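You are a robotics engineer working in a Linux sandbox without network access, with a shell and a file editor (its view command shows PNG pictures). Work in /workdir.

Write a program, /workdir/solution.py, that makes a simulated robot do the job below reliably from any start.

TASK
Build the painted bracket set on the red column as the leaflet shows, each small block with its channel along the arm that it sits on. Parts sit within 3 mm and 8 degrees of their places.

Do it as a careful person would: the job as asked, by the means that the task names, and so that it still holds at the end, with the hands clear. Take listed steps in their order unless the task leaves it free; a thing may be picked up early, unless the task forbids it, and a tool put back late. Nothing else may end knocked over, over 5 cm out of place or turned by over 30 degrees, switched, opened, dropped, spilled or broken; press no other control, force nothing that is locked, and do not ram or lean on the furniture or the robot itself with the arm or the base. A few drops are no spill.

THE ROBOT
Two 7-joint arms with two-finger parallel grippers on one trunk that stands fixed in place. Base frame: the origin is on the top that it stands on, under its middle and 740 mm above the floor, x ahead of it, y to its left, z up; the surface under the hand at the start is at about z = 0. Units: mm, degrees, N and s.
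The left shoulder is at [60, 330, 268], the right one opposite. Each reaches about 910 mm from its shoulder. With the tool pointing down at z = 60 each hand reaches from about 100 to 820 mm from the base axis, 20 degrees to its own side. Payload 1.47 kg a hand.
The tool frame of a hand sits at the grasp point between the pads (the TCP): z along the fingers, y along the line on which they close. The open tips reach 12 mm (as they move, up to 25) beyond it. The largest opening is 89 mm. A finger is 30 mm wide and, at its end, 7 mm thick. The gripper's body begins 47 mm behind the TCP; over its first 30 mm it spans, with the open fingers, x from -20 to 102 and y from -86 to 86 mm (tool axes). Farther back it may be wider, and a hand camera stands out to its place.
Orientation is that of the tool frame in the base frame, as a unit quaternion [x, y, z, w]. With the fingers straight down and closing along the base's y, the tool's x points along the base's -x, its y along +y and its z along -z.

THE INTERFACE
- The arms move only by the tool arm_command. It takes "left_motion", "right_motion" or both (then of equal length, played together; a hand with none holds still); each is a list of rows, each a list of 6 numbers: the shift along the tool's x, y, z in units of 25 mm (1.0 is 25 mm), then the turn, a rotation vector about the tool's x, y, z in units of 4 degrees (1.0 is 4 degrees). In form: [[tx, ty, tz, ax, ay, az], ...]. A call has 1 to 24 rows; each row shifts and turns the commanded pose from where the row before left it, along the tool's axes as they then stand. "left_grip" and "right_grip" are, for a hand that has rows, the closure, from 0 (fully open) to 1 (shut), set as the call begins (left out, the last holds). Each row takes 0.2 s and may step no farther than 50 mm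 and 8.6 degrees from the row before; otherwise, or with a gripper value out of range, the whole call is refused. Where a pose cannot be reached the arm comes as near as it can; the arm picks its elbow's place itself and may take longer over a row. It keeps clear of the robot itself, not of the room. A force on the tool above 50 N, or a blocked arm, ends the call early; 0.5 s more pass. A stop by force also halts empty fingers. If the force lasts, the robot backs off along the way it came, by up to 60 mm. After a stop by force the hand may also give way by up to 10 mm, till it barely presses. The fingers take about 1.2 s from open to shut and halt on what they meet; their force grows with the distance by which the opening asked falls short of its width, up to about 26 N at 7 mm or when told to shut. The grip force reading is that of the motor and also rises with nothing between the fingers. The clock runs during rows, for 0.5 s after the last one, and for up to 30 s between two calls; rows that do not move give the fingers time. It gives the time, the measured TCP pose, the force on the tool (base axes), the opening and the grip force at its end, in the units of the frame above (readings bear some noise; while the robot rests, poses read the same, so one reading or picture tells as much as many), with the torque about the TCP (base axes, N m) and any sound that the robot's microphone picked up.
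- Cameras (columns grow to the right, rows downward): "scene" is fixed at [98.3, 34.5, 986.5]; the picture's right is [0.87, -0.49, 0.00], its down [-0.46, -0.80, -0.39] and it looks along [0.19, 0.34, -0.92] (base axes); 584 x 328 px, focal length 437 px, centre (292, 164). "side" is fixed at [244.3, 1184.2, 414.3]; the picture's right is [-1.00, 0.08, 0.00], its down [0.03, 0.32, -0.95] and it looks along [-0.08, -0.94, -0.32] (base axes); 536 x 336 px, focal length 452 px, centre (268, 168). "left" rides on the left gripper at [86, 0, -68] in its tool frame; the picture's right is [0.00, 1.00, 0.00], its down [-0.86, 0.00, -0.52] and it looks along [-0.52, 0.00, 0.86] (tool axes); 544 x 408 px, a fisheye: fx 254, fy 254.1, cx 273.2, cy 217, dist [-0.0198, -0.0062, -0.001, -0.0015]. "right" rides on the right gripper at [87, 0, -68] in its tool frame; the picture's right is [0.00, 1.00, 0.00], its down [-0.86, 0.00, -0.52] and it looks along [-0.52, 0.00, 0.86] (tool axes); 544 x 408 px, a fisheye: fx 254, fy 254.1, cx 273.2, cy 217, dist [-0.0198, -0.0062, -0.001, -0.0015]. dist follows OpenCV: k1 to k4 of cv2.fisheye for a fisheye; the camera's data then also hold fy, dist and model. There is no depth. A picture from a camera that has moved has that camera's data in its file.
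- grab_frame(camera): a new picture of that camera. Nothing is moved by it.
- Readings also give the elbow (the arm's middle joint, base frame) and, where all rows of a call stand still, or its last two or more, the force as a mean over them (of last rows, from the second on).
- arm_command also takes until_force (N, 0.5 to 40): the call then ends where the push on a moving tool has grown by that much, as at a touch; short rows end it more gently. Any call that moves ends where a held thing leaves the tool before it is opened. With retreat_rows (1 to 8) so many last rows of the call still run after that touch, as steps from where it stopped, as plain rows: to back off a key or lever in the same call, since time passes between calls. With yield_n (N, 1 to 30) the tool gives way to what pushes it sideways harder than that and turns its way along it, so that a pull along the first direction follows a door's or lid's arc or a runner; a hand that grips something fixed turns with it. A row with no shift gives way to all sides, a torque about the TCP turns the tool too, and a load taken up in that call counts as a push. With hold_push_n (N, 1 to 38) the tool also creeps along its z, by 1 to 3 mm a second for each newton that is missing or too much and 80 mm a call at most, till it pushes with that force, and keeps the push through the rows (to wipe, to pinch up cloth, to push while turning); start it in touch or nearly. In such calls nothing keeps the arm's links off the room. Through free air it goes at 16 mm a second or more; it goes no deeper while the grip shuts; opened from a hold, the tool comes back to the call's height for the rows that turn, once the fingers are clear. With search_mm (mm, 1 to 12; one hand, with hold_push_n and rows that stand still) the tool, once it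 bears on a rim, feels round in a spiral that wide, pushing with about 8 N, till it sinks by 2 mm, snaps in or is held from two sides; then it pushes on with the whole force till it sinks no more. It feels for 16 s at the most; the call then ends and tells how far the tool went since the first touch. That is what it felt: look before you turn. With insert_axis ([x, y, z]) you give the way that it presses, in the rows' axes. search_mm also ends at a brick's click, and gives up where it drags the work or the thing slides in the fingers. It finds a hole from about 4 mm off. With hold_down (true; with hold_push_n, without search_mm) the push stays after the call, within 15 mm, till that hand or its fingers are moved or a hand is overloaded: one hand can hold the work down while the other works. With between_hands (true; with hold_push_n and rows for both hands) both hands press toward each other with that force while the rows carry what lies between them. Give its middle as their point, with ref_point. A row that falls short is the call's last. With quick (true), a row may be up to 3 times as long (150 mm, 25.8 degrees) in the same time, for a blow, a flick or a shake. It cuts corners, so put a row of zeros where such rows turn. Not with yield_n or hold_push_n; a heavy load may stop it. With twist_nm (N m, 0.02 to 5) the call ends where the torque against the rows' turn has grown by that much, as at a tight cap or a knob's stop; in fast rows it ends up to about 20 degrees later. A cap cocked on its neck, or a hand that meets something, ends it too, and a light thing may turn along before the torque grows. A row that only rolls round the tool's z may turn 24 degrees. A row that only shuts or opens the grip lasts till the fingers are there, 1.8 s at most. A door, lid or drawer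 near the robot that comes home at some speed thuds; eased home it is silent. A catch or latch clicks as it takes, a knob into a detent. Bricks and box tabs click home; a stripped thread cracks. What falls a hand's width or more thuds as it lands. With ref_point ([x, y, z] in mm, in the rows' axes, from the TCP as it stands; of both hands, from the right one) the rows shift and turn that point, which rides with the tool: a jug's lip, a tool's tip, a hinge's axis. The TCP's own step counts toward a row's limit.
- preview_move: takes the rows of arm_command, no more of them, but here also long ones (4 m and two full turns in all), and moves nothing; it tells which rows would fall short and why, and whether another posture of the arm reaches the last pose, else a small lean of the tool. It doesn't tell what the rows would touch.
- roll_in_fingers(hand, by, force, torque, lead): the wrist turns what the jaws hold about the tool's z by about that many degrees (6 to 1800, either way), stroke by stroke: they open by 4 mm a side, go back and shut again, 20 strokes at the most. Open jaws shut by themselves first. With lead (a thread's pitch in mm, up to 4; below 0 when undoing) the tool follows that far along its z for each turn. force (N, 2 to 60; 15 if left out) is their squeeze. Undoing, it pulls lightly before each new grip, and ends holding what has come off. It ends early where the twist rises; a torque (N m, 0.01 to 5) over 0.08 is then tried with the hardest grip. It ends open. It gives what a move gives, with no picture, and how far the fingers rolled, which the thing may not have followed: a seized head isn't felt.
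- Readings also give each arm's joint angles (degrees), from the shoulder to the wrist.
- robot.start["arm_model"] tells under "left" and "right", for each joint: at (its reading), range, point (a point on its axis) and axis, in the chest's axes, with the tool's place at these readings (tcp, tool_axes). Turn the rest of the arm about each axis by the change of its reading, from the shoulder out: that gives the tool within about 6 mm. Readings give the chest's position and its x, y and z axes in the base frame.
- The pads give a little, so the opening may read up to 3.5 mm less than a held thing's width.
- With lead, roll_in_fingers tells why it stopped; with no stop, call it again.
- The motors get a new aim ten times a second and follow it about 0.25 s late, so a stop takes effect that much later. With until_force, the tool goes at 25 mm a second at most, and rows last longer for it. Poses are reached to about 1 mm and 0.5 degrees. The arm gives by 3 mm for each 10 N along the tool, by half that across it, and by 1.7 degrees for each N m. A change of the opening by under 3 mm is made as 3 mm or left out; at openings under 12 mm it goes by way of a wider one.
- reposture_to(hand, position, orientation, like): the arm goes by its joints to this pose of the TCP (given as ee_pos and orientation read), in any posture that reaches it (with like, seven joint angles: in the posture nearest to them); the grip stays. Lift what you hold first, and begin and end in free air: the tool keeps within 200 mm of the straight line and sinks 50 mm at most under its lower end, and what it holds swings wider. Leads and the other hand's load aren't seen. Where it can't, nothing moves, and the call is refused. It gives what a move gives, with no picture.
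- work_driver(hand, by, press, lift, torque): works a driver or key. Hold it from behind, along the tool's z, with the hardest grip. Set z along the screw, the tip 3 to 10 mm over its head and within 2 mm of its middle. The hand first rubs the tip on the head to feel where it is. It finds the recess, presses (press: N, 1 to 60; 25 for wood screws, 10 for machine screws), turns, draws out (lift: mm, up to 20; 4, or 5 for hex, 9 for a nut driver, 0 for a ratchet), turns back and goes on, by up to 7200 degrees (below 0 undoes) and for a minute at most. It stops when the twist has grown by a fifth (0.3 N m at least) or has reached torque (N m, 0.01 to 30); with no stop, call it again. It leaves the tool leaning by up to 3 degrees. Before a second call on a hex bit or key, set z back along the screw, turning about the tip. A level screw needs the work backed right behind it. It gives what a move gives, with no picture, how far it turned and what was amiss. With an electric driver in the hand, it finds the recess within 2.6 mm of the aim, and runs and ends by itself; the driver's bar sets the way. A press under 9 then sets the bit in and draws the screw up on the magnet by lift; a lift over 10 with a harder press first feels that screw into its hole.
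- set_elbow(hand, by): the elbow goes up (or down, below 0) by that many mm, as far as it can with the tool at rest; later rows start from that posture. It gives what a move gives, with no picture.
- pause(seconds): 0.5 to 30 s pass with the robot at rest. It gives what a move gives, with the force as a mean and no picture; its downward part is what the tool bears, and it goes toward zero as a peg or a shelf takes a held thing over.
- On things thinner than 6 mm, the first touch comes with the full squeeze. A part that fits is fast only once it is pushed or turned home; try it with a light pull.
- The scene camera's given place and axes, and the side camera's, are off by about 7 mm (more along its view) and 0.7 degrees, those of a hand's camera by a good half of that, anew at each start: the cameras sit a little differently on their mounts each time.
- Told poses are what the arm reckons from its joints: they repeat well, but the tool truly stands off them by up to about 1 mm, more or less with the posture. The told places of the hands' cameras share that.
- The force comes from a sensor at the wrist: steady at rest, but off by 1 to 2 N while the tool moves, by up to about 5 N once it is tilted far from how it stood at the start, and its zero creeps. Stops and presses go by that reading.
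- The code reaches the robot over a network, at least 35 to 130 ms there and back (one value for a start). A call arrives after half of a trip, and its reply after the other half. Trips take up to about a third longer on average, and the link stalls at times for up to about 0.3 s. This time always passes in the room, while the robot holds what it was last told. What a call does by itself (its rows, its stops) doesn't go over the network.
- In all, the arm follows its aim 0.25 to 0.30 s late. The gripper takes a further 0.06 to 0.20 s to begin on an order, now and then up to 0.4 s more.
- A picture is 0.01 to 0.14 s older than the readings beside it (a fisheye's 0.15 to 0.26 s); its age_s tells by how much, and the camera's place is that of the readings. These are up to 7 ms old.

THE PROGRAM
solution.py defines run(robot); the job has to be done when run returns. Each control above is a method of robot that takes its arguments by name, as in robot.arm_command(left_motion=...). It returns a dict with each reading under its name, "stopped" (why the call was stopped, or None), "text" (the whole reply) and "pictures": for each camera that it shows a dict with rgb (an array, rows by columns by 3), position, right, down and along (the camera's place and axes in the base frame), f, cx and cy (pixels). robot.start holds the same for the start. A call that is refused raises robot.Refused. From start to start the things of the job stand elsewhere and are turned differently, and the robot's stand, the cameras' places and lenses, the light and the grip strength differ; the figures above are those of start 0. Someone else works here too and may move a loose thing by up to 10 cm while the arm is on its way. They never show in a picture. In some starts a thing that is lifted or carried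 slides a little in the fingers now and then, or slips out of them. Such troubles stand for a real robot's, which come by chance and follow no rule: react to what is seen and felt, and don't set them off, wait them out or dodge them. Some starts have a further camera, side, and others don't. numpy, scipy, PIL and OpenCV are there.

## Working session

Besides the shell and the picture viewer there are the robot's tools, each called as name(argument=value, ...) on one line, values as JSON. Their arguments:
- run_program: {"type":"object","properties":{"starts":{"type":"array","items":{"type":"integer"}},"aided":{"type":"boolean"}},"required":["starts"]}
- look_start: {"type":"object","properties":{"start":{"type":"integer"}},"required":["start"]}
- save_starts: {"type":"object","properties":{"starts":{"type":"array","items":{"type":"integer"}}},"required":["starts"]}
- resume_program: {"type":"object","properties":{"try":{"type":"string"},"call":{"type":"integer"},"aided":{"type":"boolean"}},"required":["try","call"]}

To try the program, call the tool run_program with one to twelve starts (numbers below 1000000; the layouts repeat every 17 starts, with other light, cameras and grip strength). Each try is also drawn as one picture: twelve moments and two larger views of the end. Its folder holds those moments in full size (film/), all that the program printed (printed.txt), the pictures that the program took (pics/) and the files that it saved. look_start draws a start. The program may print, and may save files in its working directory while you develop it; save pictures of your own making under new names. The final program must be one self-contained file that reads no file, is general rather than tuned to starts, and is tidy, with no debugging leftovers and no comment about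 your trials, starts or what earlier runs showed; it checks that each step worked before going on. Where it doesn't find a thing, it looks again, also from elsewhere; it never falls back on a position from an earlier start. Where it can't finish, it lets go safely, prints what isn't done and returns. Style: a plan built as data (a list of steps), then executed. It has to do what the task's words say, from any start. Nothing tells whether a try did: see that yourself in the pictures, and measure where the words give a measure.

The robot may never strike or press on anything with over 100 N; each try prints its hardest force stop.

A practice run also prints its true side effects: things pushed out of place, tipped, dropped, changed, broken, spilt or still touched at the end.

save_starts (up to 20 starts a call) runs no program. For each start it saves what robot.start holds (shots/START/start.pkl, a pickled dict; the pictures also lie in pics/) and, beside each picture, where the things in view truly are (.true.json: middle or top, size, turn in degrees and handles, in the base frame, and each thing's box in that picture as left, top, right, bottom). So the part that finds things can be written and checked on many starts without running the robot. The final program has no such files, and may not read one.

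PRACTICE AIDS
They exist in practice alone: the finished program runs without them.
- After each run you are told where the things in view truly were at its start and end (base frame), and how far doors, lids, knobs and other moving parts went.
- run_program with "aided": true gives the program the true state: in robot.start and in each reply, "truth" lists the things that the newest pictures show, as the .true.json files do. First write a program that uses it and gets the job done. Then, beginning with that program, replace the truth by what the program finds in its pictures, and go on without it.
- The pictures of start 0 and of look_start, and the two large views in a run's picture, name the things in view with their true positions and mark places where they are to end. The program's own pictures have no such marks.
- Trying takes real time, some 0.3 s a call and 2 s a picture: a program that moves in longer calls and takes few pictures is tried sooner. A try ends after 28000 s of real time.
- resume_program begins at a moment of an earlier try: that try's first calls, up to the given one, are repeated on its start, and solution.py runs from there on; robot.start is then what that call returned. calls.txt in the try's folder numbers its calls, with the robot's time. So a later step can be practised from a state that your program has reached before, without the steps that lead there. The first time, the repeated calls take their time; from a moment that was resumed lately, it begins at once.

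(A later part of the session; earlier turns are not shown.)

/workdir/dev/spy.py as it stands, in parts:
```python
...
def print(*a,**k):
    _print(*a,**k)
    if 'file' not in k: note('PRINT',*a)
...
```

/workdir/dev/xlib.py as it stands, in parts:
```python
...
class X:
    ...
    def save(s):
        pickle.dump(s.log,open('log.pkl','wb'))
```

```bash
cd /workdir && cat src/e_job.py
```

```text
# ---------------------------------------------------------------- keeping track of things

# Where each hand looks from: distance and bearing from its shoulder, and the camera's side.
LOOKOUTS = [(400, 65, -100), (400, 25, 100), (540, 15, 0), (420, -15, -100), (560, -30, 0), (400, -50, 100)]
MORE_LOOKOUTS = [(320, -60, -60), (540, -50, 110), (300, -10, 30), (560, -5, -110), (300, 35, -40), (520, 50, 110)]
PLAY = np.array([0.2, 0.2, 0.5, 0, 0, 0.3])


def nearest(poses, pose):
    return min(poses, key=lambda other: norm(difference(other, pose)))


class Scout:
    """Moves the arms over the table and keeps the scene in line with what their cameras show."""

    def __init__(self, robot):
        readings = dict(robot.start)
        self.arms = [Arm(robot, name, readings) for name in ('left', 'right')]
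        self.scene = Scene(self.arms)

    def travel(self, arm, goal):
        """Brings a hand to the goal on a clear way, once the other one is at rest."""
        scene, other = self.scene, self.scene.other(arm)
        if other.space is other.resting_space and norm(difference(other.aim, other.rest)) > 10 and goal is not arm.rest:
            self.travel(other, other.rest)
        change = difference(goal, arm.aim)
        if norm(change[:3]) > 120 or norm(change[3:]) > 25 or any(
                scene.passing_risk(arm, pose, 1) == math.inf for pose in line(arm.aim, goal, 20)):
            vias = scene.route(arm, goal, arm.opening, scene.load(arm))
            if vias is None and scene.way_up(arm, goal, 380, arm.opening, scene.load(arm))[1] is not None:
                self.untwist(arm)
                vias = scene.route(arm, goal, arm.opening, scene.load(arm))
            if vias is None:
                raise Trouble(f'the {arm.name} arm has no clear way')
            arm.move(vias[0])
            for via in vias[1:]:
                arm.swing(via)
        arm.move(goal, 25)

    def untwist(self, arm):
        """Feels its way up out of a posture from which no clear way is known, and takes a plain one there."""
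        note('untwist', arm.name, arm.chain.polar(arm.aim))  #D
        arm.play(line(arm.aim, self.scene.way_out(arm), 10), until_force=6)
        distance, bearing, height, _, _, roll = arm.chain.polar(arm.aim)
        plain = [np.clip(distance, 320, 480), np.clip(bearing, -70, 70), 380, 0, 0, np.clip(roll, -90, 90)]
        if height > 300:
            arm.swing(arm.chain.from_polar(plain))

    def pictures(self, arm, pose, directions=(180,)):
        """Pictures from the pose and from beside it, about in these directions from the camera's side."""
        self.travel(arm, pose)
        heading, views = yaw_of(pose @ turn(x=180)), []
        for direction in directions:
            sides = [shift(*place(turn(z=heading + direction + change), (60, 0, height))) @ pose
                     for height in (5, 40) for change in (0, -45, 45, -90, 90, 180)]
            risks = [0.2 * rank + max(self.scene.passing_risk(arm, via, 2 * count)
                                      for count, via in enumerate(line(pose, side, 16)))
                     for rank, side in enumerate(sides)]
            if min(risks) < math.inf:
                arm.move(sides[np.argmin(risks)], 25)
                views.append(arm.look())
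                arm.move(pose, 25)
        return views + [arm.look()]

    def survey(self, lookouts):
        """Pictures of the whole table by both hands."""
        views = []
        for arm, (distance, bearing, roll) in itertools.product(self.arms, lookouts):
            with suppress(Trouble):
                self.travel(arm, arm.chain.from_polar([distance, bearing * arm.side, 340, 0, 0, roll * arm.side]))
                views.append(arm.look())
        return views

    def look_around(self, point, height, arm=None):
        """Pictures from over the point, with the camera on different sides."""
        arm = arm or min(self.arms, key=lambda arm: abs(arm.chain.polar(shift(*point))[0] - 400))
        distance, bearing = arm.chain.polar(shift(*point))[:2]
        views = []
        for roll in (-110, 0, 110):
            for up, out in itertools.product((0, 50, 100, 150, 220), (0, -90, 90)):
                pose = arm.chain.from_polar([np.clip(distance + out, 250, 600), bearing, height + up, 0, 0, roll])
                if self.scene.passing_risk(arm, pose, 25) < 1:
                    with suppress(Trouble):
                        self.travel(arm, pose)
                        views.append(arm.look())
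                    break
        return views

    def prepare(self):
        """Finds the column and the parts, maps the free room and calibrates the hand cameras."""
        scene, views = self.scene, []
        for arm in self.arms:
            arm.move(raised(arm.aim, max(0, 350 - arm.aim[2, 3])))
            self.travel(arm, arm.rest)
        for lookouts in (LOOKOUTS, MORE_LOOKOUTS):
            views += self.survey(lookouts)
            calibrate([Part(shape, pose_at(spot)) for shape in KIT for spot in spots(views, shape, TABLE, 700)],
                      views, (10, 8, 6, 4, 3, 2))
            for column in discover(COLUMN, 1, views, [], TABLE, 750):
                column.pose = nearest(alike(COLUMN, column.pose), shift(*column.pose[:3, 3]) @ ACROSS)
                scene.built, scene.loose = {'column': column}, []
                for shape in KIT:
                    scene.loose += discover(shape, self.missing(shape), views, scene.parts, column.middle, 520)
            if scene.built and not any(map(self.missing, KIT)):
                break
        if not scene.built:
            raise Trouble('the column is not in sight')
        scene.map_room(views)
        for arm in self.arms[::-1]:
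            views += self.look_around(scene.column.middle, 190, arm)
        calibrate(scene.parts, views, FINE)
        self.update(views, scene.parts)
        self.find_missing(views, scene.column.middle, None)
        note('prepare', [arm.mount for arm in self.arms], len(scene.loose), len(views))  #D
        scene.map_room(views)

    def missing(self, shape):
        return max(0, sum(step.shape is shape for step in PLAN) - sum(part.shape is shape for part in self.scene.parts))

    def is_due(self, step):
        return step.name not in self.scene.built and set(step.guides) <= set(self.scene.built)

    def goal_of(self, step):
        """Where the step's part fits into its guides, drawn toward its true place as far as the play allows."""
        guides = [(self.scene.built[name], PLACES[name]) for name in step.guides]
        planned = np.vstack([place(pose, part.shape.corners) for part, pose in guides])
        actual = np.vstack([place(part.pose, part.shape.corners) for part, _ in guides])
        a, b = ((points - points.mean(0))[:, :2] @ (1, 1j) for points in (planned, actual))
        frame = shift(*actual.mean(0)) @ turn(z=np.angle(np.vdot(a, b), deg=True)) @ shift(*-planned.mean(0))
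        goal = frame @ step.place
        return nudged(goal, difference(self.scene.column.pose @ step.place, goal).clip(-PLAY, PLAY))

    def sits(self, part, step):
        """Whether the part is at the place of that step."""
        error = difference(nearest(alike(part.shape, part.pose), self.goal_of(step)), self.goal_of(step))
        return part.shape is step.shape and norm(error[:3]) < 2.5 and norm(error[3:]) < 6

    def confirm(self, part, views):
        """Fits a loose part anew. Tells whether the views show it about where it was."""
        doubt = ON_TABLE if part.standing else (3, 3, 2, 3, 3, 3)
        agreement, fitted = best_fit(part.shape, [part.pose], views, self.scene.besides(part), doubt, COARSE)
        note('confirm', part.shape.name, agreement, fitted and difference(fitted.pose, part.pose))  #D
        if agreement > SURE:
            part.pose = fitted.pose
        return agreement > SURE

    def showing(self, part, views):
        """The nearest views in which little of the part is hidden."""
        corners, others = place(part.pose, part.shape.corners), self.scene.besides(part)
        clear = [view for view in views if view.shows(corners, others).mean() > 0.6]
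        return nearest_views(clear, part.middle, 4)

    def update(self, views, parts):
        """Fits those of the parts anew that are loose, and forgets the ones that are no longer there."""
        scene = self.scene
        for part in [part for part in parts if part in scene.loose and part.holder is None]:
            showing = self.showing(part, views)
            if showing and not self.confirm(part, showing) and painted_share(part, showing, scene.parts) < 0.7:
                scene.loose.remove(part)

    def verify(self, step, views):
        """Measures a built part and forgets it if it is gone or off its place. Tells whether it is there."""
        scene, part, goal = self.scene, self.scene.built[step.name], self.goal_of(step)
        others, rim = scene.besides(part), step.fitting.rim
        fitted = Part(part.shape, part.pose)
        agreement, = fit([([fitted], IN_PLACE)], views, others, FINE)
        first = agreement  #D
        if agreement < 0.75:
            poses = [raised(goal, height) @ turn(y=pitch) for height in (0, rim / 2, rim) for pitch in (0, -8, 8)]
            rival, twin = best_fit(part.shape, poses, views, others, (3, 3, 3, 5, 5, 4), COARSE)
            if rival > max(agreement + 0.1, SURE):
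                agreement, fitted = rival, twin
        note('after', step.name, first, agreement, painted_share(fitted, views, others), difference(fitted.pose, goal), 'to column', difference(inverse(scene.column.pose @ step.place) @ fitted.pose, np.eye(4)))  #D
        if agreement > 0.4 and self.sits(fitted, step) and painted_share(fitted, views, others) > 0.7:
            part.pose = fitted.pose
        else:
            del scene.built[step.name]
        return step.name in scene.built

    def notice(self, step, views):
        """Counts the step as done if the views clearly show a part in its place."""
        scene, part = self.scene, Part(step.shape, self.goal_of(step))
        showing = self.showing(part, views)
        agreement, = fit([([part], IN_PLACE)], showing, scene.parts, FINE)
        note('notice', step.name, len(showing), agreement, self.sits(part, step))  #D
        if agreement > 0.6 and self.sits(part, step) and painted_share(part, showing, scene.parts) > 0.7:
            scene.loose = [other for other in scene.loose if not overlap(other, part)]
            scene.built[step.name] = part

    def inspect(self, views):
        """Verifies what is built from the top down till parts are in their places, then looks at the places above."""
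        built = self.scene.built
        for step in reversed(PLAN):
            if step.name in built and not any(step.name in upper.guides for upper in PLAN if upper.name in built):
                showing = self.showing(built[step.name], views)
                if showing:
                    self.verify(step, showing)
        for step in filter(self.is_due, PLAN):
            self.notice(step, views)

    def follow_column(self, views):
        """Fits the column, with what is built on it, anew. Tells whether the views show it about where it was."""
        built = list(self.scene.built.values())
        fitted = [Part(part.shape, part.pose) for part in built]
        agreement, = fit([(fitted, (3, 3, 1, 0.05, 0.05, 2))], views, self.scene.loose)
        note('column', agreement, difference(fitted[0].pose, built[0].pose))  #D
        if agreement > SURE:
            for part, twin in zip(built, fitted):
                part.pose = twin.pose
        return agreement > SURE

    def find_column(self):
        """Looks for the column, which may have been moved with all that is built on it. Returns the views."""
        scene = self.scene
        views = self.look_around(scene.column.middle, 310)
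        for lookouts in ((), LOOKOUTS):
            views += self.survey(lookouts)
            if self.follow_column(nearest_views(views, scene.column.middle, 3)):
                return views
            for found in discover(COLUMN, 1, views, [], scene.column.middle, 200):
                change = nearest(alike(COLUMN, found.pose), scene.column.pose) @ inverse(scene.column.pose)
                for part in scene.built.values():
                    part.pose = change @ part.pose
                self.follow_column(nearest_views(views, scene.column.middle, 3))
                return views
        raise Trouble('the column is not in sight')

    def adopt(self, part):
        """Counts a part that was found as built, if it sits in a place that is due, or else as loose."""
        scene = self.scene
        for step in filter(self.is_due, PLAN):
            if self.sits(part, step):
                part.pose = nearest(alike(part.shape, part.pose), self.goal_of(step))
                scene.built[step.name] = part
                return
        scene.loose.append(part)

    def find_missing(self, views, point, room, barren=()):
        """Takes a close look at each lump of stray paint, high ones and those near the point first."""
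        scene = self.scene
        lumps = [lump for colour in HUES if any(self.missing(shape) for shape in KIT if shape.colour == colour)
                 for lump in clouds(views, colour, scene.parts, room, scene.column.middle, 600, 6.0)
                 if all(norm(lump.middle - middle) > 15 for middle in barren)]
        for lump in sorted(lumps, key=lambda lump: norm(lump.middle[:2] - point[:2]) - 3 * lump.top):
            barren = [*barren, lump.middle]
            views = views + self.look_around(lump.middle, lump.top + 50)
            close = nearest_views(views, lump.middle, 6)
            finer = clouds(close, lump.colour, scene.parts, room, lump.middle, 130, 4.0)
            lump = min([other for other in finer if norm(other.middle - lump.middle) < 45] or [lump],
                       key=lambda other: norm(other.middle - lump.middle))
            shapes = [shape for shape in KIT if shape.colour == lump.colour and self.missing(shape)]
            agreement, part = any_pose(shapes, lump, close, scene.parts)
            note('lump', lump.colour, lump.middle, lump.top, agreement, part and (part.shape.name, part.middle, lean_of(part.pose), part.foot, part.standing))  #D
            note_near(self.arms[0], lump.middle)  #D
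            if agreement > 0.6:
                self.adopt(part)
                self.find_missing(views, point, room, barren[:-1])
                return

    def search(self, point, whole=True):
        """Looks round the point and over the column, and then farther till the place of each part is known."""
        views = self.look_around(point, 310)
        if whole:
            views += self.find_column()
            self.inspect(views)
        for lookouts in ((), LOOKOUTS, MORE_LOOKOUTS):
            views += self.survey(lookouts)
            self.update(views, self.scene.parts)
            self.find_missing(views, point, None if lookouts is MORE_LOOKOUTS else self.scene.room)
< truncated lines 272-303 >
...e - part.middle) < 170])
        if len(scene.loose) < known:
            raise Trouble(f'something near the {part.shape.name} is no longer in its place')

    def grasp(self, choice):
        """Closes the fingers on the chosen part."""
        scene, part, arm, grip = self.scene, choice.part, choice.arm, choice.grip
        self.arm, self.grip = arm, grip
        scene.failures.append(part.pose @ grip.hold)
        arm.grip(grip.opening)
        self.sight(part)
        pose = part.pose @ grip.hold
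        if scene.work_risk(arm, pose, grip.opening, [part]) == math.inf:
            raise Trouble(f'the {part.shape.name} cannot be gripped that way')
        arm.move(backed(pose, 30), 10)
        arm.go(line(arm.aim, pose, 5) + [pose], until_force=10)
        arm.grip(0)
        note('gripped', arm.opening, difference(arm.pose, pose))  #D
        if not self.holding():
            raise Trouble(f'the fingers did not close on the {part.shape.name}')
        scene.failures.pop()
        meant = inverse(grip.hold)
        part.pose = nudged(meant, difference(inverse(arm.pose) @ part.pose, meant) * BETWEEN_PADS)
        part.holder = arm

    def holding(self):
        return abs(self.arm.opening - self.grip.width) < 4

    def take(self, choice):
        """Grips the chosen part and lifts it. One that has often resisted the fingers is pushed clear instead."""
        failures = sum(norm(pose[:3, 3] - choice.part.middle) < 70 for pose in self.scene.failures)
        if failures >= 3 and self.push_clear([choice.part]):
            raise Trouble(f'the {choice.part.shape.name} could not be gripped where it lay')
        rise = 8 if choice.part.foot < 100 else 40
        self.grasp(choice)
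        self.arm.move(raised(self.arm.aim, rise), 4)
        self.arm.move(backed(self.arm.aim, 37), 13)

    def hand_over(self):
        """Passes the held part to the other hand, which can set it down nearer to upright."""
        scene, giver, grip, part = self.scene, self.arm, self.grip, self.scene.load(self.arm)
        choice, held = scene.meeting(giver, grip), part.pose
        note('meeting', choice.cost, choice.part.middle, giver.chain.polar(choice.part.pose @ grip.hold), choice.arm.chain.polar(choice.part.pose @ choice.grip.hold))  #D
        scene.failures.append(choice.part.pose @ grip.hold)
        self.travel(giver, choice.part.pose @ inverse(held))
        scene.failures.pop()
        part.pose, part.holder = giver.pose @ held, None
        with giver.staying(), suppress(Trouble):
            self.grasp(choice._replace(part=part))
        if part.holder is None:
            note('handover failed')  #D
            self.arm, self.grip, part.pose, part.holder = giver, grip, held, giver
            scene.loose = [part, *(other for other in scene.loose if other is not part)]
        leaver = scene.other(self.arm)
        with self.arm.staying():
            leaver.grip(45)
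            leaver.move(backed(leaver.aim, 70), 10)
            self.travel(leaver, leaver.rest)

    def check_hold(self, views):
        """Fits the held part anew, as it may have slid or turned between the pads."""
        part = self.scene.load(self.arm)
        others = self.scene.besides(part)
        best = Part(part.shape, part.pose, self.arm)
        agreement, = fit([([best], (2, 0.7, 0.1, 0.3, 0.1, 0.4))], views, others)
        first, steady = agreement, best  #D
        needed = agreement + 0.15
        for x, z, pitch in itertools.product((0, -4, 4, -9, 9, -14, 14), (0, 4), (0, -7, 7)) if needed < 1 else ():
            slid = Part(part.shape, shift(x, 0, z + 20) @ turn(y=pitch) @ shift(z=-20) @ part.pose, self.arm)
            rival, = fit([([slid], (4, 0.4, 3, 0.2, 5, 0.3))], views, others, COARSE[1:])
            if rival > max(needed, agreement):
                agreement, best = rival, slid
        note('hold', first, agreement, 'steady' if best is steady else 'SLID', difference(best.pose, part.pose))  #D
        if agreement < SURE or not self.holding():
            raise Trouble(f'the {part.shape.name} does not sit in the fingers as it should')
        part.pose, self.grip = best.pose, self.grip._replace(hold=inverse(best.pose))
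        note_held(self.arm, part)  #D

    def let_go(self):
        arm, part = self.arm, self.scene.load(self.arm)
        part.pose, part.holder = arm.pose @ part.pose, None
        arm.grip(self.grip.width + OPEN_TO_LEAVE)
        arm.move(backed(arm.aim, 10), 5)
        arm.move(backed(arm.aim, 35), 12)

    def set_down(self, rest):
        """Sets the held part on the table in that pose. One that is left to tip over is no longer known."""
        arm, part = self.arm, self.scene.load(self.arm)
        pose = rest @ inverse(part.pose)
        self.travel(arm, raised(backed(pose, 30), 20))
        arm.move(raised(pose, 16), 10)
        under_tips = place(pose, np.vstack(gripper_pieces(self.grip.width)))[:, 2].min()
        arm.rise_to(pose[2, 3] - min(3, under_tips - 2), 1.5, until_force=4)
        self.let_go()
        part.pose = rest
        if not part.standing:
            self.scene.loose.remove(part)

    def line_up(self, step):
        """Brings the held part over its place and measures both by sight. Returns the part's goal."""
        scene, arm, part = self.scene, self.arm, self.scene.load(self.arm)
        for _ in range(3):
            risk, goal = scene.best_hold(arm, alike(part.shape, self.goal_of(step)), self.grip)
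            if risk == math.inf:
                break
            above = raised(goal @ inverse(part.pose), step.fitting.rim + 25)
            views = self.pictures(arm, above, (180,) if part.shape.colour == 'gold' else (135, -135))
            self.check_hold(views)
            if not self.follow_column(views):
                self.find_column()
                continue
            guides = [([scene.built[name]], (0.6, 0.6, 0.3, 0.1, 0.1, 1)) for name in step.guides]
            fit(guides, views, scene.parts, FINE[1:])
            goal = nearest(alike(part.shape, self.goal_of(step)), goal)
            if scene.best_hold(arm, [raised(goal, 1)], self.grip)[0] < math.inf:
                return goal
        raise Trouble(f'the {step.name} cannot be lined up with its place')

    def lower(self, fitting, goal, feelers):
        """Lowers the held part by feel, at and around its goal. Tells whether it went in."""
        arm, (rim, ledge, slack, push) = self.arm, fitting
        pose = goal @ inverse(self.scene.load(arm).pose)
        heading, seat = turn(z=yaw_of(pose @ turn(x=180))), pose[2, 3]
        arm.go(line(arm.aim, raised(pose, rim + 5), 4), until_force=6)
        for along, across in feelers:
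            arm.settle(shift(*place(heading, (along, across, rim + 3))) @ pose)
            bears = arm.feel_down(seat + ledge + 2.5, seat - 5, push)
            note('down', (along, across), difference(arm.pose, pose), arm.readings[arm.name + '_force'], bears)  #D
            if not self.holding():
                raise Trouble('the part slipped out of the fingers')
            if bears and arm.pose[2, 3] < seat + slack:
                arm.move(raised(arm.aim, 1.2))
                return True
            arm.rise_to(seat + rim + 4, 3)
            if not bears:
                break
        arm.move(raised(pose, rim + 25), 6)
        return False

    def seat(self, step):
        """Fits the held part into its place, lets go and checks that it sits there."""
        scene, arm, part = self.scene, self.arm, self.scene.load(self.arm)
        if not any(self.lower(step.fitting, self.line_up(step), feelers) for feelers in FEELERS):
            raise Trouble(f'the {step.name} does not go in')
        self.let_go()
        scene.loose.remove(part)
        part.pose = nearest(alike(part.shape, part.pose), self.goal_of(step))
        scene.built[step.name] = part
        if not self.verify(step, self.pictures(arm, arm.aim)):
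            raise Trouble(f'the {step.name} does not sit in its place')
        note_truth(arm, scene)  #D

    def put_aside(self):
        """Sets the held part down where it can still be reached when it is due."""
        with self.scene.foreseeing(self.scene.load(self.arm).shape) as goal:
            rest = self.scene.clearing(self.arm, self.grip, goal)
        self.set_down(rest)

    def push_clear(self, parts):
        """Pushes one of the parts, which cannot be gripped, to where it has room. Tells whether there was a way."""
        scene = self.scene
        for part in parts:
            push = scene.push_for(part) if part.foot < 45 else None
            if push:
                note('===== push', part.shape.name, part.middle, push.cost, push.arm.name, push.arm.chain.polar(push.start), difference(push.end, push.start))  #D
                arm, self.arm, self.grip = push.arm, push.arm, None
                scene.failures.append(push.start)
                arm.grip(0)
                self.travel(arm, backed(push.start, 45))
                arm.go(line(arm.aim, push.start, 5), until_force=6)
                scene.loose.remove(part)
                arm.play(line(push.start, push.end, 5), until_force=6)
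                arm.move(backed(arm.aim, 45), 10)
                self.search(push.end[:3, 3], whole=False)
                return True
        return False

    def clear_up(self):
        """Brings each part that lies askew, or on what is built, back onto its foot on the table."""
        scene = self.scene
        for _ in range(TRIES):
            astray = sorted((part for part in scene.loose if not part.standing), key=lambda part: -part.middle[2])
            choice = scene.choose(astray, None)
            if not choice:
                if self.push_clear(astray):
                    continue
                return
            note('===== rescue', choice.part.shape.name, choice.arm.name, round(choice.cost, 1), choice.part.middle, lean_of(choice.part.pose), lean_of(choice.grip.rest), choice.arm.chain.polar(choice.part.pose @ choice.grip.hold))  #D
            on_top = choice.part.middle[2] > 100
            self.take(choice)
            if choice.part.shape.colour != 'gold' and lean_of(self.grip.rest) > 45:
                self.hand_over()
            self.put_aside()
            self.search(choice.part.middle, whole=on_top)

    def make_room(self):
        """Moves aside each part that would be hard to reach once more is built."""
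        scene = self.scene
        for part in [part for part in scene.loose if part not in self.weighed and part.standing]:
            with scene.foreseeing(part.shape) as goal:
                later = scene.choose([part], goal)
            choice = scene.choose([part], goal, later.cost - 5.5 if later else math.inf)
            if choice:
                note('===== aside', part.shape.name, choice.arm.name, round(choice.cost, 1), later and later.cost, part.pose[:3, 3], choice.arm.chain.polar(part.pose @ choice.grip.hold))  #D
                self.take(choice)
                self.put_aside()
            if choice or later:
                self.weighed.add(part)
            elif not scene.neighbours([part], 60) and self.push_clear([part]):
                return

    def uncover(self, shape):
        """Makes room for the fingers at a loose part of that shape: moves a neighbour aside, or the part itself."""
        wanted = [part for part in self.scene.loose if part.shape is shape]
        choice = self.scene.choose(self.scene.neighbours(wanted, 40), None)
        if choice:
            note('===== uncover', choice.part.shape.name, choice.arm.name, round(choice.cost, 1), choice.part.middle)  #D
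            self.take(choice)
            self.put_aside()
        elif not self.push_clear(wanted):
            raise Trouble(f'no {shape.name} is within reach')

    def carry_out(self, step):
        """Brings a part of the step's kind to its place, or to where it can be taken there."""
        scene, goal = self.scene, self.goal_of(step)
        candidates = sorted((part for part in scene.loose if part.shape is step.shape and part.standing),
                            key=lambda part: norm(part.middle[:2] - scene.column.middle[:2]))
        choice = scene.choose(candidates, goal)
        if not choice:
            self.uncover(step.shape)
            return
        note('=====', step.name, choice.arm.name, round(choice.cost, 1), choice.direct, choice.part.pose[:3, 3], choice.arm.chain.polar(choice.part.pose @ choice.grip.hold))  #D
        self.take(choice)
        if choice.direct:
            self.seat(step)
        else:
            self.set_down(scene.clearing(self.arm, self.grip, goal))

    def empty_hand(self):
        """Sets down what the hand still holds, opens it and draws it back."""
        arm, part = self.arm, self.scene.load(self.arm)
        if part:
            arm.grip(0)
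            if self.holding():
                arm.move(raised(arm.aim, 10), 5)
                self.put_aside()
                return
            self.scene.loose.remove(part)
        if self.grip:
            arm.grip(max(arm.opening, self.grip.opening))
        arm.play(line(arm.aim, backed(arm.aim, 30), 10))

    def undone(self, plan):
        return [step for step in plan if step.name not in self.scene.built]

    def execute(self, plan):
        """Works on the first step that is not done, till all are; after a setback it looks round first."""
        tries, setback = Counter(), False
        while self.undone(plan):
            due = self.undone(plan)[0].name
            tries[due] += 1
            if tries[due] > TRIES:
                raise Trouble(f'the {due} could not be set in its place')
            try:
                if setback:
                    point = self.arm.pose[:3, 3]
                    self.empty_hand()
                    self.search(point)
                setback = False
                self.clear_up()
                self.make_room()
                for step in self.undone(plan)[:1]:
                    self.carry_out(step)
                if not self.undone(plan):
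                    self.inspect(self.find_column())
                    setback = True
            except Trouble as trouble:
                print(f'Setback at the {due}: {trouble}')
                setback = True

    def stand_back(self):
        """Lets go of what is still held and brings both hands clear."""
        with suppress(Trouble):
            if self.scene.load(self.arm):
                self.empty_hand()
        for arm in self.arms:
            with suppress(Trouble):
                self.travel(arm, arm.rest)


def run(robot):
    builder = Builder(robot)
    try:
        builder.prepare()
        builder.execute(PLAN)
    except Trouble as trouble:
        print(f'Giving up: {trouble}')
    builder.stand_back()
    undone = [step.name for step in builder.undone(PLAN)]
    print(f'Not done: {", ".join(undone)}' if undone else 'The bracket set is built.')
```

```bash
cd /workdir && sed -n 268,306p src/e_job.py; cat dev/t.py; python - <<'E'
import re,os
calls=[l.split() for l in open('runs/029_start200/calls.txt')]
print(set(len(c) for c in calls))
pics=sorted(set(f[:-4] for f in os.listdir('runs/029_start200/pics') if f.endswith('.png')),key=lambda s:int(s.split('_')[0]))
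t={int(c[0]):float(c[1]) for c in calls}
print(' '.join(f"{p}@{t.get(int(p.split('_')[0]),0):.0f}" for p in pics))
E
```

```text
        for lookouts in ((), LOOKOUTS, MORE_LOOKOUTS):
            views += self.survey(lookouts)
            self.update(views, self.scene.parts)
            self.find_missing(views, point, None if lookouts is MORE_LOOKOUTS else self.scene.room)
            if not any(map(self.missing, KIT)):
                break
        note_all(self.arms[0], self.scene)  #D


# ---------------------------------------------------------------- building

# Where a part is tried when it does not go in at once: toward the camera and across.
FEELERS = [[(0, 0), (-1.2, 0), (1.2, 0), (0, 1.1), (0, -1.1)],
           [(0, 0), (-2.4, 0), (2.4, 0), (-1.2, 1.1), (-1.2, -1.1), (1.2, 1.1), (1.2, -1.1), (-3.6, 0), (3.6, 0)]]


class Builder(Scout):
    """Carries out the steps of the plan."""

    def __init__(self, robot):
        super().__init__(robot)
        self.arm, self.grip, self.weighed = self.arms[0], None, set()

    def sight(self, part):
        """Brings the open hand over a part, and makes sure of its place and of what lies round it."""
        scene = self.scene
        for _ in range(3):
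            expected = part.pose
            views = self.pictures(self.arm, backed(part.pose @ self.grip.hold, 40))
            if not self.confirm(part, views):
                scene.loose.remove(part)
                raise Trouble(f'the {part.shape.name} is no longer in its place')
            if norm(difference(part.pose, expected)) < 8:
                break
        known = len(scene.loose)
        self.update(views, [other for other in scene.besides(part) if norm(other.middle - part.middle) < 170])
        if len(scene.loose) < known:
            raise Trouble(f'something near the {part.shape.name} is no longer in its place')

import glob, pickle, numpy as np
np.set_printoptions(precision=2,suppress=True,linewidth=170)
for _f in sorted(glob.glob('/workdir/src/*.py')): exec(compile(open(_f).read(),_f,'exec'))
from PIL import Image
def note(*a): pass
class FakeArm:
    def __init__(s,name): s.name=name; s.mount=np.zeros(6)
def rdpose(rd,h):
    T=np.eye(4); T[:3,:3]=Rotation.from_quat(rd[h+'_orientation']).as_matrix(); T[:3,3]=rd[h+'_ee_pos']; return T
def mkview(pic,rd,arm):
    arm.pose=rdpose(rd,arm.name); arm.opening=rd[arm.name+'_grip_width']; return View(pic,arm)
def draw(v,parts,S=4,crop=None,gain=1.6):
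    im=cv2.resize(np.clip(v.rgb*gain,0,255).astype(np.uint8),None,fx=S,fy=S,interpolation=cv2.INTER_CUBIC); U=[]
    for p in parts:
        t=Trace(v,p,parts); u=(v.project(place(v.pose_of(p),t.points))+.5)*S-.5; U.append(u)
        for a in u: cv2.circle(im,(int(round(a[0])),int(round(a[1]))),1 if S>2 else 0,(255,0,255),-1)
    if crop:
        U=np.vstack(U); c=(U.min(0)+U.max(0))/2; r=(U.max(0)-U.min(0)).max()/2+25
        im=cv2.resize(cv2.getRectSubPix(im,(int(2*r),int(2*r)),tuple(c)),(crop,crop),interpolation=cv2.INTER_AREA)
    return im[::-1,::-1] if v.arm else im
def mont(ims,n=3,name='/workdir/v/a.png'):
    h=max(i.shape[0] for i in ims); w=max(i.shape[1] for i in ims)
    W=np.zeros((h*((len(ims)+n-1)//n),w*min(n,len(ims)),3),np.uint8)
    for j,i in enumerate(ims): W[(j//n)*h:(j//n)*h+i.shape[0],(j%n)*w:(j%n)*w+i.shape[1]]=i
    Image.fromarray(W).save(name)
BYNAME={'column plinth':COLUMN,'large cap block':CAP,'small block':BLOCK,'short green arm':SHORT_GREEN,'short blue arm':SHORT_BLUE,'long green arm':LONG_GREEN,'long blue arm':LONG_BLUE}
def truthparts(T): return [Part(BYNAME[t['name']],shift(*t['centre'][:2],0)@turn(z=t['yaw'])) for t in T if t['name'] in BYNAME]
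def loadviews(run):
    C,N=pickle.load(open(f'/workdir/runs/{run}/log.pkl','rb')); rd={}; AR={n:FakeArm(n) for n in ('left','right')}; V=[]; T={}
    for i,(n,k,r) in enumerate(C):
        rd.update(r)
        for t in r.get('truth',[]) or []: T[(t['name'],tuple(np.round(np.array(t['centre'])/8)))]=t
        if n=='grab_frame':
            c=k['camera']; v=mkview(r['pictures'][c],rd,AR[c]) if c in AR else View(r['pictures'][c]); v.call=i; v.rd=dict(rd); V.append(v)
    return V,C,N,list(T.values())
SURV=[f'013_start{s}' for s in (17,18,19,20,21,22,24,26,28,31,32,33)]
SH={s.name:s for s in BYNAME.values()}
def loadrun(run):
    V,C,N,T=loadviews(run); return {v.call:v for v in V},C,N
def state(N,V,call,tag=None):
    """parts and mounts as of the first note at or after the call"""
    n=[x for x in N if x[0]-1>=call and (tag is None or x[1]==tag)][0]; AR={v.arm.name:v.arm for v in V.values() if v.arm}
    for k,m in zip(('left','right'),n[2]):
        if k in AR: AR[k].mount=m.copy()
    return [Part(SH[a],b.copy(),AR[h] if h else None) for a,b,h in n[3]]
def show(v,p,P,S=5,crop=560,gain=1.6):
    t=Trace(v,p,P); t.search(1.5); im=cv2.resize(np.clip(v.rgb*gain,0,255).astype(np.uint8),None,fx=S,fy=S,interpolation=cv2.INTER_CUBIC)
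    U=(v.project(place(v.pose_of(p),t.points))+.5)*S-.5
    for u,c,o,w in zip(U,t.clear,t.offsets,t.share): cv2.circle(im,(int(round(u[0])),int(round(u[1]))),1,(255,0,0) if c<=.2 else (0,255,255) if abs(o)>=.8 else (255,255,255),-1)
    c=(U.min(0)+U.max(0))/2; r=(U.max(0)-U.min(0)).max()/2+6*S
    return cv2.resize(cv2.getRectSubPix(im,(int(2*r),int(2*r)),tuple(c)),(crop,crop),interpolation=cv2.INTER_AREA)[::-1,::-1]
def rescene(run,call):
    """a Scout with the state of a logged run at that call"""
    V,C,N=loadrun(run); rd={}
    for n,k,r in C[:call+1]: rd.update(r)
    class R: start=rd
    B=Builder(R); S=B.scene; AR={a.name:a for a in B.arms}
    def fill(n):
        P=[Part(SH[a],b.copy(),AR[h] if h else None) for a,b,h in n[3]]; k=len(n[4])
        S.loose=P[:-k]; S.built=dict(zip(n[4],P[-k:]))
        for a,m in zip(B.arms,n[2]): a.mount=m.copy()
    for v in V.values(): v.arm=AR[v.arm.name] if v.arm else None
    n0=[n for n in N if n[1]=='prepare'][0]; fill(n0); S.map_room([v for c,v in V.items() if c<=n0[0]])
    fill([x for x in N if x[0]-1>=call][0])
    return B,S,V,C,N
{4}
000_side@0 000_left@0 000_scene@0 000_right@0 019_left@27 026_left@34 034_left@41 041_left@48 048_left@56 055_left@67 068_right@82 075_right@88 083_right@96 090_right@122 097_right@130 104_right@137 111_right@148 118_right@159 125_right@167 139_left@197 146_left@205 152_left@216 161_left@228 165_left@233 187_right@262 194_right@269 200_right@282 214_left@301 220_left@307 226_left@342 240_right@363 246_right@369 252_right@374 268_left@398 271_left@402 283_left@419 287_left@425 311_left@457 314_left@459 329_right@482 332_right@485 345_right@500 349_right@509 352_right@511 376_right@539 379_right@543 392_left@562 395_left@565 408_left@582 412_left@587 415_left@592 442_left@624 446_left@630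 460_right@644 463_right@650 476_right@670 479_right@673 499_right@699 502_right@702 516_left@717 519_left@719 532_left@737 535_left@739 555_left@764 558_left@768 566_left@779 569_left@782 581_left@792 584_left@799 624_left@849 627_left@852 641_right@882 647_right@888 653_right@914 666_left@935 672_left@941 678_left@962 691_right@980 697_right@990 703_right@1001 716_left@1015 722_left@1023 728_left@1030 737_left@1037 740_left@1045 760_left@1068 766_left@1076 773_left@1086 779_left@1092 785_left@1096 791_left@1107 799_left@1115 802_left@1119 814_left@1134 818_left@1140 837_left@1160 840_left@1164 848_left@1172 851_left@1177 863_left@1187 867_left@1196 886_left@1218 889_left@1220 897_left@1235 900_left@1242 912_left@1258 916_left@1263 920_left@1267 942_left@1301 945_left@1304 959_right@1320 962_right@1326 975_right@1342 979_right@1348 982_right@1349 1010_right@1399 1013_right@1402 1028_left@1450 1034_left@1456 1040_left@1486 1046_left@1492 1052_left@1498 1058_left@1505 1065_left@1528 1071_left@1536 1077_left@1542 1083_left@1548 1089_left@1554 1095_left@1560 1107_right@1576 1113_right@1584 1119_right@1590 1129_left@1600 1135_left@1606 1141_left@1626 1147_left@1636 1153_left@1643 1160_left@1651 1171_right@1662 1177_right@1668 1183_right@1675 1189_right@1684 1195_right@1691 1201_right@1697 1214_left@1712 1220_left@1719 1226_left@1746 1232_left@1755 1238_left@1761 1244_left@1768 1255_right@1801 1261_right@1808 1267_right@1814 1273_right@1828 1279_right@1834 1285_right@1841 1297_left@1878 1303_left@1884 1309_left@1913 1321_right@1927 1327_right@1937 1333_right@1948 1339_right@1959 1346_right@1970 1352_right@1976 1358_right@1982 1364_right@1990 1370_right@2001 1383_left@2013 1386_left@2027 1413_right@2080 1419_right@2087 1425_right@2110 1437_left@2125 1443_left@2131 1449_left@2165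 1455_left@2174 1462_left@2181 1468_left@2200 1474_left@2208 1480_left@2216 1486_left@2223 1498_right@2234 1504_right@2240 1510_right@2250 1523_left@2266 1529_left@2272 1535_left@2279 1541_left@2285 1547_left@2300 1553_left@2311 1559_left@2318 1565_left@2325 1571_left@2346 1582_right@2356 1588_right@2372 1594_right@2382 1601_right@2391 1607_right@2401 1613_right@2410 1625_left@2421 1631_left@2428 1637_left@2436 1643_left@2442 1649_left@2450 1655_left@2457 1663_left@2467 1666_left@2474 1687_left@2506 1693_left@2513 1699_left@2519 1705_left@2529 1711_left@2535 1717_left@2541 1725_left@2554 1728_left@2560 1753_right@2599 1759_right@2606 1765_right@2646 1777_left@2665 1783_left@2671 1789_left@2678 1803_right@2696 1806_right@2699 1824_left@2736 1827_left@2741 1850_right@2791 1856_right@2797 1862_right@2827 1873_left@2838 1879_left@2848 1885_left@2857 1896_right@2868 1902_right@2880 1908_right@2891 1918_left@2909 1925_left@2917 1931_left@2923 1939_left@2938 1942_left@2943 1960_right@2966 1963_right@2969 1994_left@3006 2000_left@3016 2006_left@3027 2020_right@3044 2023_right@3046 2035_right@3062 2039_right@3067 2042_right@3070 2065_right@3096 2068_right@3102 2082_left@3119 2085_left@3123 2097_left@3134 2100_left@3139 2119_left@3160 2122_left@3163 2130_left@3174 2133_left@3178 2146_left@3193 2149_left@3195 2168_left@3216 2171_left@3221 2179_left@3235 2182_left@3240 2194_left@3255 2198_left@3265 2201_left@3268 2218_left@3289 2224_left@3297 2230_left@3303 2236_left@3308 2242_left@3316 2248_left@3328 2262_right@3343 2265_right@3345 2278_right@3365 2282_right@3370 2285_right@3374 2309_right@3400 2312_right@3404 2326_left@3421 2329_left@3425 2341_left@3440 2345_left@3443 2348_left@3445 2369_left@3474 2372_left@3482 2380_left@3490 2383_left@3493 2395_left@3508 2398_left@3511 2422_left@3542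 2425_left@3547 2438_right@3561 2441_right@3565 2453_right@3579 2456_right@3581 2476_right@3610 2479_right@3616 2493_left@3631 2496_left@3635 2508_left@3648 2511_left@3650 2531_left@3677 2534_left@3680 2547_right@0 2550_right@0 2563_right@0 2566_right@0 2586_right@0 2589_right@0 2601_left@0 2607_left@0 2613_left@0
```

```bash
cd /workdir && cat src/a_shapes.py src/a_z_plan.py
```

```text
"""Builds the painted bracket set on the red column, part by part as the leaflet shows.

Parts are found by colour, located by fitting their edges in the hand cameras' pictures, and
set in place by feel. Lengths are in mm, angles in degrees, forces in N; poses are 4x4 matrices.
"""
import itertools
import math
from collections import Counter, namedtuple
from contextlib import contextmanager, suppress
from functools import cached_property, lru_cache

import cv2
import numpy as np
from scipy import ndimage
from scipy.spatial import ConvexHull
from scipy.spatial.distance import cdist
from scipy.spatial.transform import Rotation


# ---------------------------------------------------------------- poses

def shift(x=0.0, y=0.0, z=0.0):
    pose = np.eye(4)
    pose[:3, 3] = x, y, z
    return pose


def turn(x=0.0, y=0.0, z=0.0):
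    """The pose of a turn by the rotation vector (x, y, z)."""
    pose = np.eye(4)
    pose[:3, :3] = cv2.Rodrigues(np.radians([float(x), float(y), float(z)]))[0]
    return pose


def inverse(pose):
    out = np.eye(4)
    out[:3, :3] = pose[:3, :3].T
    out[:3, 3] = -pose[:3, 3] @ pose[:3, :3]
    return out


def place(pose, points):
    return np.asarray(points, float) @ pose[:3, :3].T + pose[:3, 3]


def rotation_of(pose):
    return Rotation.from_matrix(pose[:3, :3]).as_rotvec(degrees=True)


def yaw_of(pose):
    return math.degrees(math.atan2(pose[1, 0] - pose[0, 1], pose[0, 0] + pose[1, 1]))


def lean_of(pose):
    return math.degrees(math.acos(np.clip(pose[2, 2], -1, 1)))


def wrap(angle, period=360.0):
    return (angle + period / 2) % period - period / 2


def norm(vectors):
    return np.linalg.norm(vectors, axis=-1)


def nudged(pose, step):
    """The pose shifted by step[:3] and turned about its origin by step[3:], in its parent's axes."""
    out = turn(*step[3:]) @ pose
    out[:3, 3] = pose[:3, 3] + step[:3]
    return out


def difference(pose, origin):
    """The step that nudges origin onto pose."""
    return np.r_[pose[:3, 3] - origin[:3, 3], rotation_of(pose @ inverse(origin))]


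def raised(pose, height):
    return shift(z=height) @ pose


def backed(pose, distance):
    return pose @ shift(z=-distance)


FINGERS_DOWN = np.diag([-1.0, 1.0, -1.0, 1.0])


# ---------------------------------------------------------------- shapes

def box(xs, ys, zs):
    return np.array(list(itertools.product(xs, ys, zs)), float)


def taper(low, high, z0, z1, x=0.0, sides=4):
    """A regular frustum with the half widths low at z0 and high at z1."""
    angles = (np.arange(sides) + 0.5) * 2 * np.pi / sides
    ring = np.c_[np.cos(angles), np.sin(angles)] / np.cos(np.pi / sides)
    return np.r_[np.c_[ring * low + (x, 0), [z0] * sides], np.c_[ring * high + (x, 0), [z1] * sides]]


class Solid:
    """A union of convex pieces, each given by its corners."""

    def __init__(self, pieces):
        self.pieces = pieces
        self.faces = []
        for corners in pieces:
            planes = ConvexHull(corners).equations
            self.faces.append(planes[np.unique(planes.round(4), axis=0, return_index=True)[1]])
        self.corners = np.vstack(pieces)
        self.low, self.high = self.corners.min(0), self.corners.max(0)
        self.middle = (self.low + self.high) / 2
        self.radius = norm(self.corners - self.middle).max()

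    def distance(self, points):
        """A lower bound of each point's distance from the solid; below 0 inside."""
        return np.min([(points @ f[:, :3].T + f[:, 3]).max(-1) for f in self.faces], axis=0)

    def hides(self, eye, points):
        rays = eye - points
        length = norm(rays)
        rays = rays / length[:, None]
        hidden = np.zeros(len(points), bool)
        near = np.flatnonzero(norm(np.cross(self.middle - points, rays)) < self.radius)
        for faces in self.faces if len(near) else ():
            slope = rays[near] @ faces[:, :3].T + 1e-12
            reach = -(points[near] @ faces[:, :3].T + faces[:, 3] + 0.02) / slope
            enter = np.where(slope < 0, reach, 0).max(1).clip(0)
            leave = np.minimum(np.where(slope > 0, reach, np.inf).min(1), length[near])
            hidden[near] |= leave > enter + 0.05
        return hidden


class Shape(Solid):
    """A solid with sample points along its true edges; turned by `period` it looks the same."""

    def __init__(self, name, colour, period, pieces, smooth=()):
        super().__init__([*pieces, *smooth])
        self.name, self.colour, self.period = name, colour, period
        points, tangents = [], []
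        for corners, faces in zip(pieces, self.faces):
            on = np.abs(corners @ faces[:, :3].T + faces[:, 3]) < 1e-3
            for i, j in itertools.combinations(range(len(corners)), 2):
                if (on[i] & on[j]).sum() >= 2:
                    edge = corners[j] - corners[i]
                    count = max(1, round(norm(edge) / 2))
                    points += [corners[i] + edge * (k + 0.5) / count for k in range(count)]
                    tangents += [edge / norm(edge)] * count
        points, tangents = np.array(points), np.array(tangents)
        first = np.cross(tangents, (0.31, 0.53, 0.79))
        first /= norm(first)[:, None]
        angles = (np.arange(48)[:, None] + 0.37) * np.pi / 24
        ring = first[:, None] * np.cos(angles) + np.cross(tangents, first)[:, None] * np.sin(angles)
        filled = (self.distance(points[:, None] + 0.05 * ring) < 0).mean(1)
        sharp = (np.abs(filled - 0.5) > 0.09) & (filled < 0.9)
        self.points, self.tangents = points[sharp], tangents[sharp]


def block_shape(name, period, half, height, ears, boss=()):
    """A gold block: a flared foot, a slab and, beside the channels, ears over the given spans."""
    fifth = height / 5
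    return Shape(name, 'gold', period, [
        taper(0.73 * half, 0.81 * half, 0, fifth), taper(0.81 * half, half, fifth, 2 * fifth),
        taper(half, half, 2 * fifth, 3 * fifth), *boss, *(box(xs, ys, (3 * fifth, height)) for xs, ys in ears)])


def arm_shape(name, colour, peg, foot):
    """Green arms have their notch on top, blue ones below; long ones stand on a foot."""
    end, top = peg + 14, foot + 26
    notch = [(9.4, top)] if colour == 'blue' else [(10.9, top), (9.4, top - 1.5)]
    outline = [(9.4, foot), (end - 27, foot), (end - 15, foot + 2), (end - 7, foot + 6),
               (end - 2, foot + 11.5), (end, foot + 17), (end, top), *notch]
    stand = [(9.4, 0), (32, 0), (35, 5), (35, foot), (9.4, foot)]
    web = (foot + 13, top) if colour == 'blue' else (0 if foot else 5, foot + 13)
    pieces = [box((-9.4, 9.4), (-9, 9), web)]
    for side in (-1, 1):
        for profile in [outline, stand] if foot else [outline]:
            pieces.append(np.array([(side * x, y, z) for x, z in profile for y in (-9, 9)], float))
        pieces.append(taper(3.5, 3.5, top, top + 6.5, side * peg))
    return Shape(name, colour, 180, pieces)


TENON = Shape('tenon', 'gold', 90, [np.r_[taper(7, 7, 125.2, 135.2), taper(5.8, 5.8, 135.2, 137.3)[4:]]])
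COLUMN = Shape('column', 'red', 90, [taper(64.8, 64.8, 2, 35.2), TENON.corners, taper(24, 22, 116, 125.2, sides=32)],
               smooth=[taper(24, 24, 35.2, 116, sides=32), taper(36, 36, 35.2, 45, sides=16)])
CAP = block_shape('cap block', 90, 27.9, 35, itertools.product([(9.4, 27.9), (-9.4, -27.9)], repeat=2),
                  [taper(8, 8, 21, 25.7)])
BLOCK = block_shape('small block', 180, 14.95, 21, [((-14.95, 14.95), (9.4 * s, 14.95 * s)) for s in (-1, 1)])
SHORT_GREEN = arm_shape('short green arm', 'green', 50, 0)
SHORT_BLUE = arm_shape('short blue arm', 'blue', 50, 0)
LONG_GREEN = arm_shape('long green arm', 'green', 90, 12.5)
LONG_BLUE = arm_shape('long blue arm', 'blue', 90, 12.5)


def finger_reach(opening):
    """How far the tips reach beyond the TCP: the fingers swing on 55 mm links."""
    return math.sqrt(55 ** 2 - (opening / 2 - 9) ** 2) - 30


def gripper_pieces(opening):
    """Fingers, knuckles, body and camera, in the tool's frame."""
    tip, half = finger_reach(opening), opening / 2
    pieces = []
    for side in (-1, 1):
        pieces.append(np.r_[box((-15.5, 15.5), (side * half, side * (half + 7.5)), (tip,)),
                            box((-15.5, 15.5), (side * half, side * (half + 15)), (tip - 42,))])
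    for side in (-1, 1):
        pieces.append(np.r_[box((-19, 19), (side * half, side * (half + 25)), (tip - 36,)),
                            box((-19, 19), (side * half, side * (half + 42)), (tip - 62, tip - 85))])
    return pieces + [box((-38, 38), (-56, 56), (-150, -60))]


def as_balls(points, radius=0.0):
    """Balls (x, y, z, radius) round the points."""
    return np.c_[points, np.full(len(points), radius)]


def beads(radius, count, *corners):
    """Balls along a line through the corners, count to each stretch."""
    corners = np.array(corners, float)
    share = np.arange(count)[:, None] / count
    return as_balls(np.vstack([a + share * (b - a) for a, b in zip(corners, corners[1:])] + [corners[-1]]), radius)


@lru_cache
def gripper_balls(opening):
    """Balls that fill the fingers, and balls that fill the rest of the gripper, in the tool's frame."""
    tip, half = finger_reach(opening), opening / 2
    fingers, body = [], [beads(40, 2, (0, -16, -100), (0, 16, -100)), beads(40, 1, (0, 0, -130), (0, 0, -150)),
                         beads(20, 1, (86, 0, -70), (86, 0, -78)), beads(12, 3, (75, 0, -98), (40, 0, -135)),
                         beads(20, 1, (-34, 0, -100), (-34, 0, -125))]
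    for side in (-1, 1):
        for x in (-11, -4, 4, 11):
            fingers.append(beads(4, 3, (x, side * (half + 3.5), tip - 4), (x, side * (half + 7), tip - 24)))
        for x in (-6, 6):
            fingers.append(beads(10, 1, (x, side * (half + 9), tip - 34), (x, side * (half + 16), tip - 46)))
            body.append(beads(19, 2, (x, side * (half + 23), tip - 68), (x, side * 32, -85)))
    return np.vstack(fingers), np.vstack(body)


def carried(pose, balls):
    return np.c_[place(pose, balls[:, :3]), balls[:, 3]]


def gap_between(first, second):
    return (cdist(first[:, :3], second[:, :3]) - first[:, 3:] - second[:, 3]).min()


POST = np.r_[beads(45, 2, (0, 0, 10), (0, 0, 70)), beads(30, 1, (35, 0, 105), (0, 0, 105)),
             beads(32, 20, (0, 0, 110), (-300, 0, 710))]
NEAR_EDGE, FAR_EDGE = -50, 725  # the depth of the table; a wall may stand behind it


class Part:
    """A thing with its pose in the base frame or, while a hand holds it, in that tool's frame."""

    def __init__(self, shape, pose, holder=None):
        self.shape, self.pose, self.holder = shape, pose, holder

    @property
    def middle(self):
        return place(self.pose, self.shape.middle)

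    @property
    def foot(self):
        return place(self.pose, self.shape.corners)[:, 2].min()

    @property
    def standing(self):
        """Whether it stands upright on the table."""
        return self.holder is None and lean_of(self.pose) < 4 and abs(self.pose[2, 3]) < 3

    def gap(self, points, radii=0.0):
        """How near the points, or balls round them, come to the part."""
        return (self.shape.distance(place(inverse(self.pose), points)) - radii).min()


# ---------------------------------------------------------------- the plan

# A fitting: from how high over its seat a part may meet its guides, the lowest height at which it can be caught
# on them, the height under which it counts as seated, and how hard it may be pushed without tipping what is built.
Fitting = namedtuple('Fitting', 'rim ledge slack push')
ON_PEG = Fitting(7, 5.2, 1.7, 1.6)

# A step: which part, its place in the column's frame, and the parts that guide it there.
Step = namedtuple('Step', 'name shape place guides fitting')
ACROSS = turn(z=90)
PLAN = [
    Step('cap block', CAP, shift(z=125.2), ['column'], Fitting(12, 9, 4, 5)),
    Step('short green arm', SHORT_GREEN, shift(z=146.2), ['cap block'], Fitting(14, 5.2, 2.6, 3)),
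    Step('short blue arm', SHORT_BLUE, ACROSS @ shift(z=146.2), ['cap block', 'short green arm'],
         Fitting(26, 10, 5, 3)),
    Step('lower block 1', BLOCK, shift(50, 0, 172.2), ['short green arm'], ON_PEG),
    Step('lower block 2', BLOCK, shift(-50, 0, 172.2), ['short green arm'], ON_PEG),
    Step('lower block 3', BLOCK, ACROSS @ shift(50, 0, 172.2), ['short blue arm'], ON_PEG),
    Step('lower block 4', BLOCK, ACROSS @ shift(-50, 0, 172.2), ['short blue arm'], ON_PEG),
    Step('long green arm', LONG_GREEN, shift(z=172.2), ['lower block 1', 'lower block 2'], Fitting(9, 8, 4, 3)),
    Step('long blue arm', LONG_BLUE, ACROSS @ shift(z=172.2), ['lower block 3', 'lower block 4', 'long green arm'],
         Fitting(38, 8, 4, 3)),
    Step('upper block 1', BLOCK, shift(90, 0, 210.7), ['long green arm'], ON_PEG),
    Step('upper block 2', BLOCK, shift(-90, 0, 210.7), ['long green arm'], ON_PEG),
    Step('upper block 3', BLOCK, ACROSS @ shift(90, 0, 210.7), ['long blue arm'], ON_PEG),
    Step('upper block 4', BLOCK, ACROSS @ shift(-90, 0, 210.7), ['long blue arm'], ON_PEG),
]
PLACES = {'column': np.eye(4), **{step.name: step.place for step in PLAN}}
KIT = (CAP, LONG_GREEN, LONG_BLUE, SHORT_GREEN, SHORT_BLUE, BLOCK)
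TRIES = 12
```

```bash
cd /workdir && cat > dev/pm.py <<'E'
import sys
from PIL import Image, ImageDraw
import numpy as np
run=sys.argv[1]; names=sys.argv[2:]; n=4
W=Image.new('RGB',(400*min(n,len(names)),330*((len(names)+n-1)//n)))
for j,s in enumerate(names):
    im=Image.open(f'/workdir/runs/{run}/pics/{s}.png').convert('RGB').crop((72,30,472,360)).rotate(180)
    im=Image.fromarray(np.clip(np.array(im)*1.5,0,255).astype(np.uint8)); ImageDraw.Draw(im).text((4,4),s,fill=(255,255,0))
    W.paste(im,((j%n)*400,(j//n)*330))
W.save('/workdir/v/a.png')
E
python dev/pm.py 029_start200 942_left 945_left 975_right 982_right 1010_right 1013_right 1028_left 1034_left 1040_left 1046_left 1052_left 1058_left 1383_left 1386_left 1413_right 1419_right
```

```text
(no output)
```

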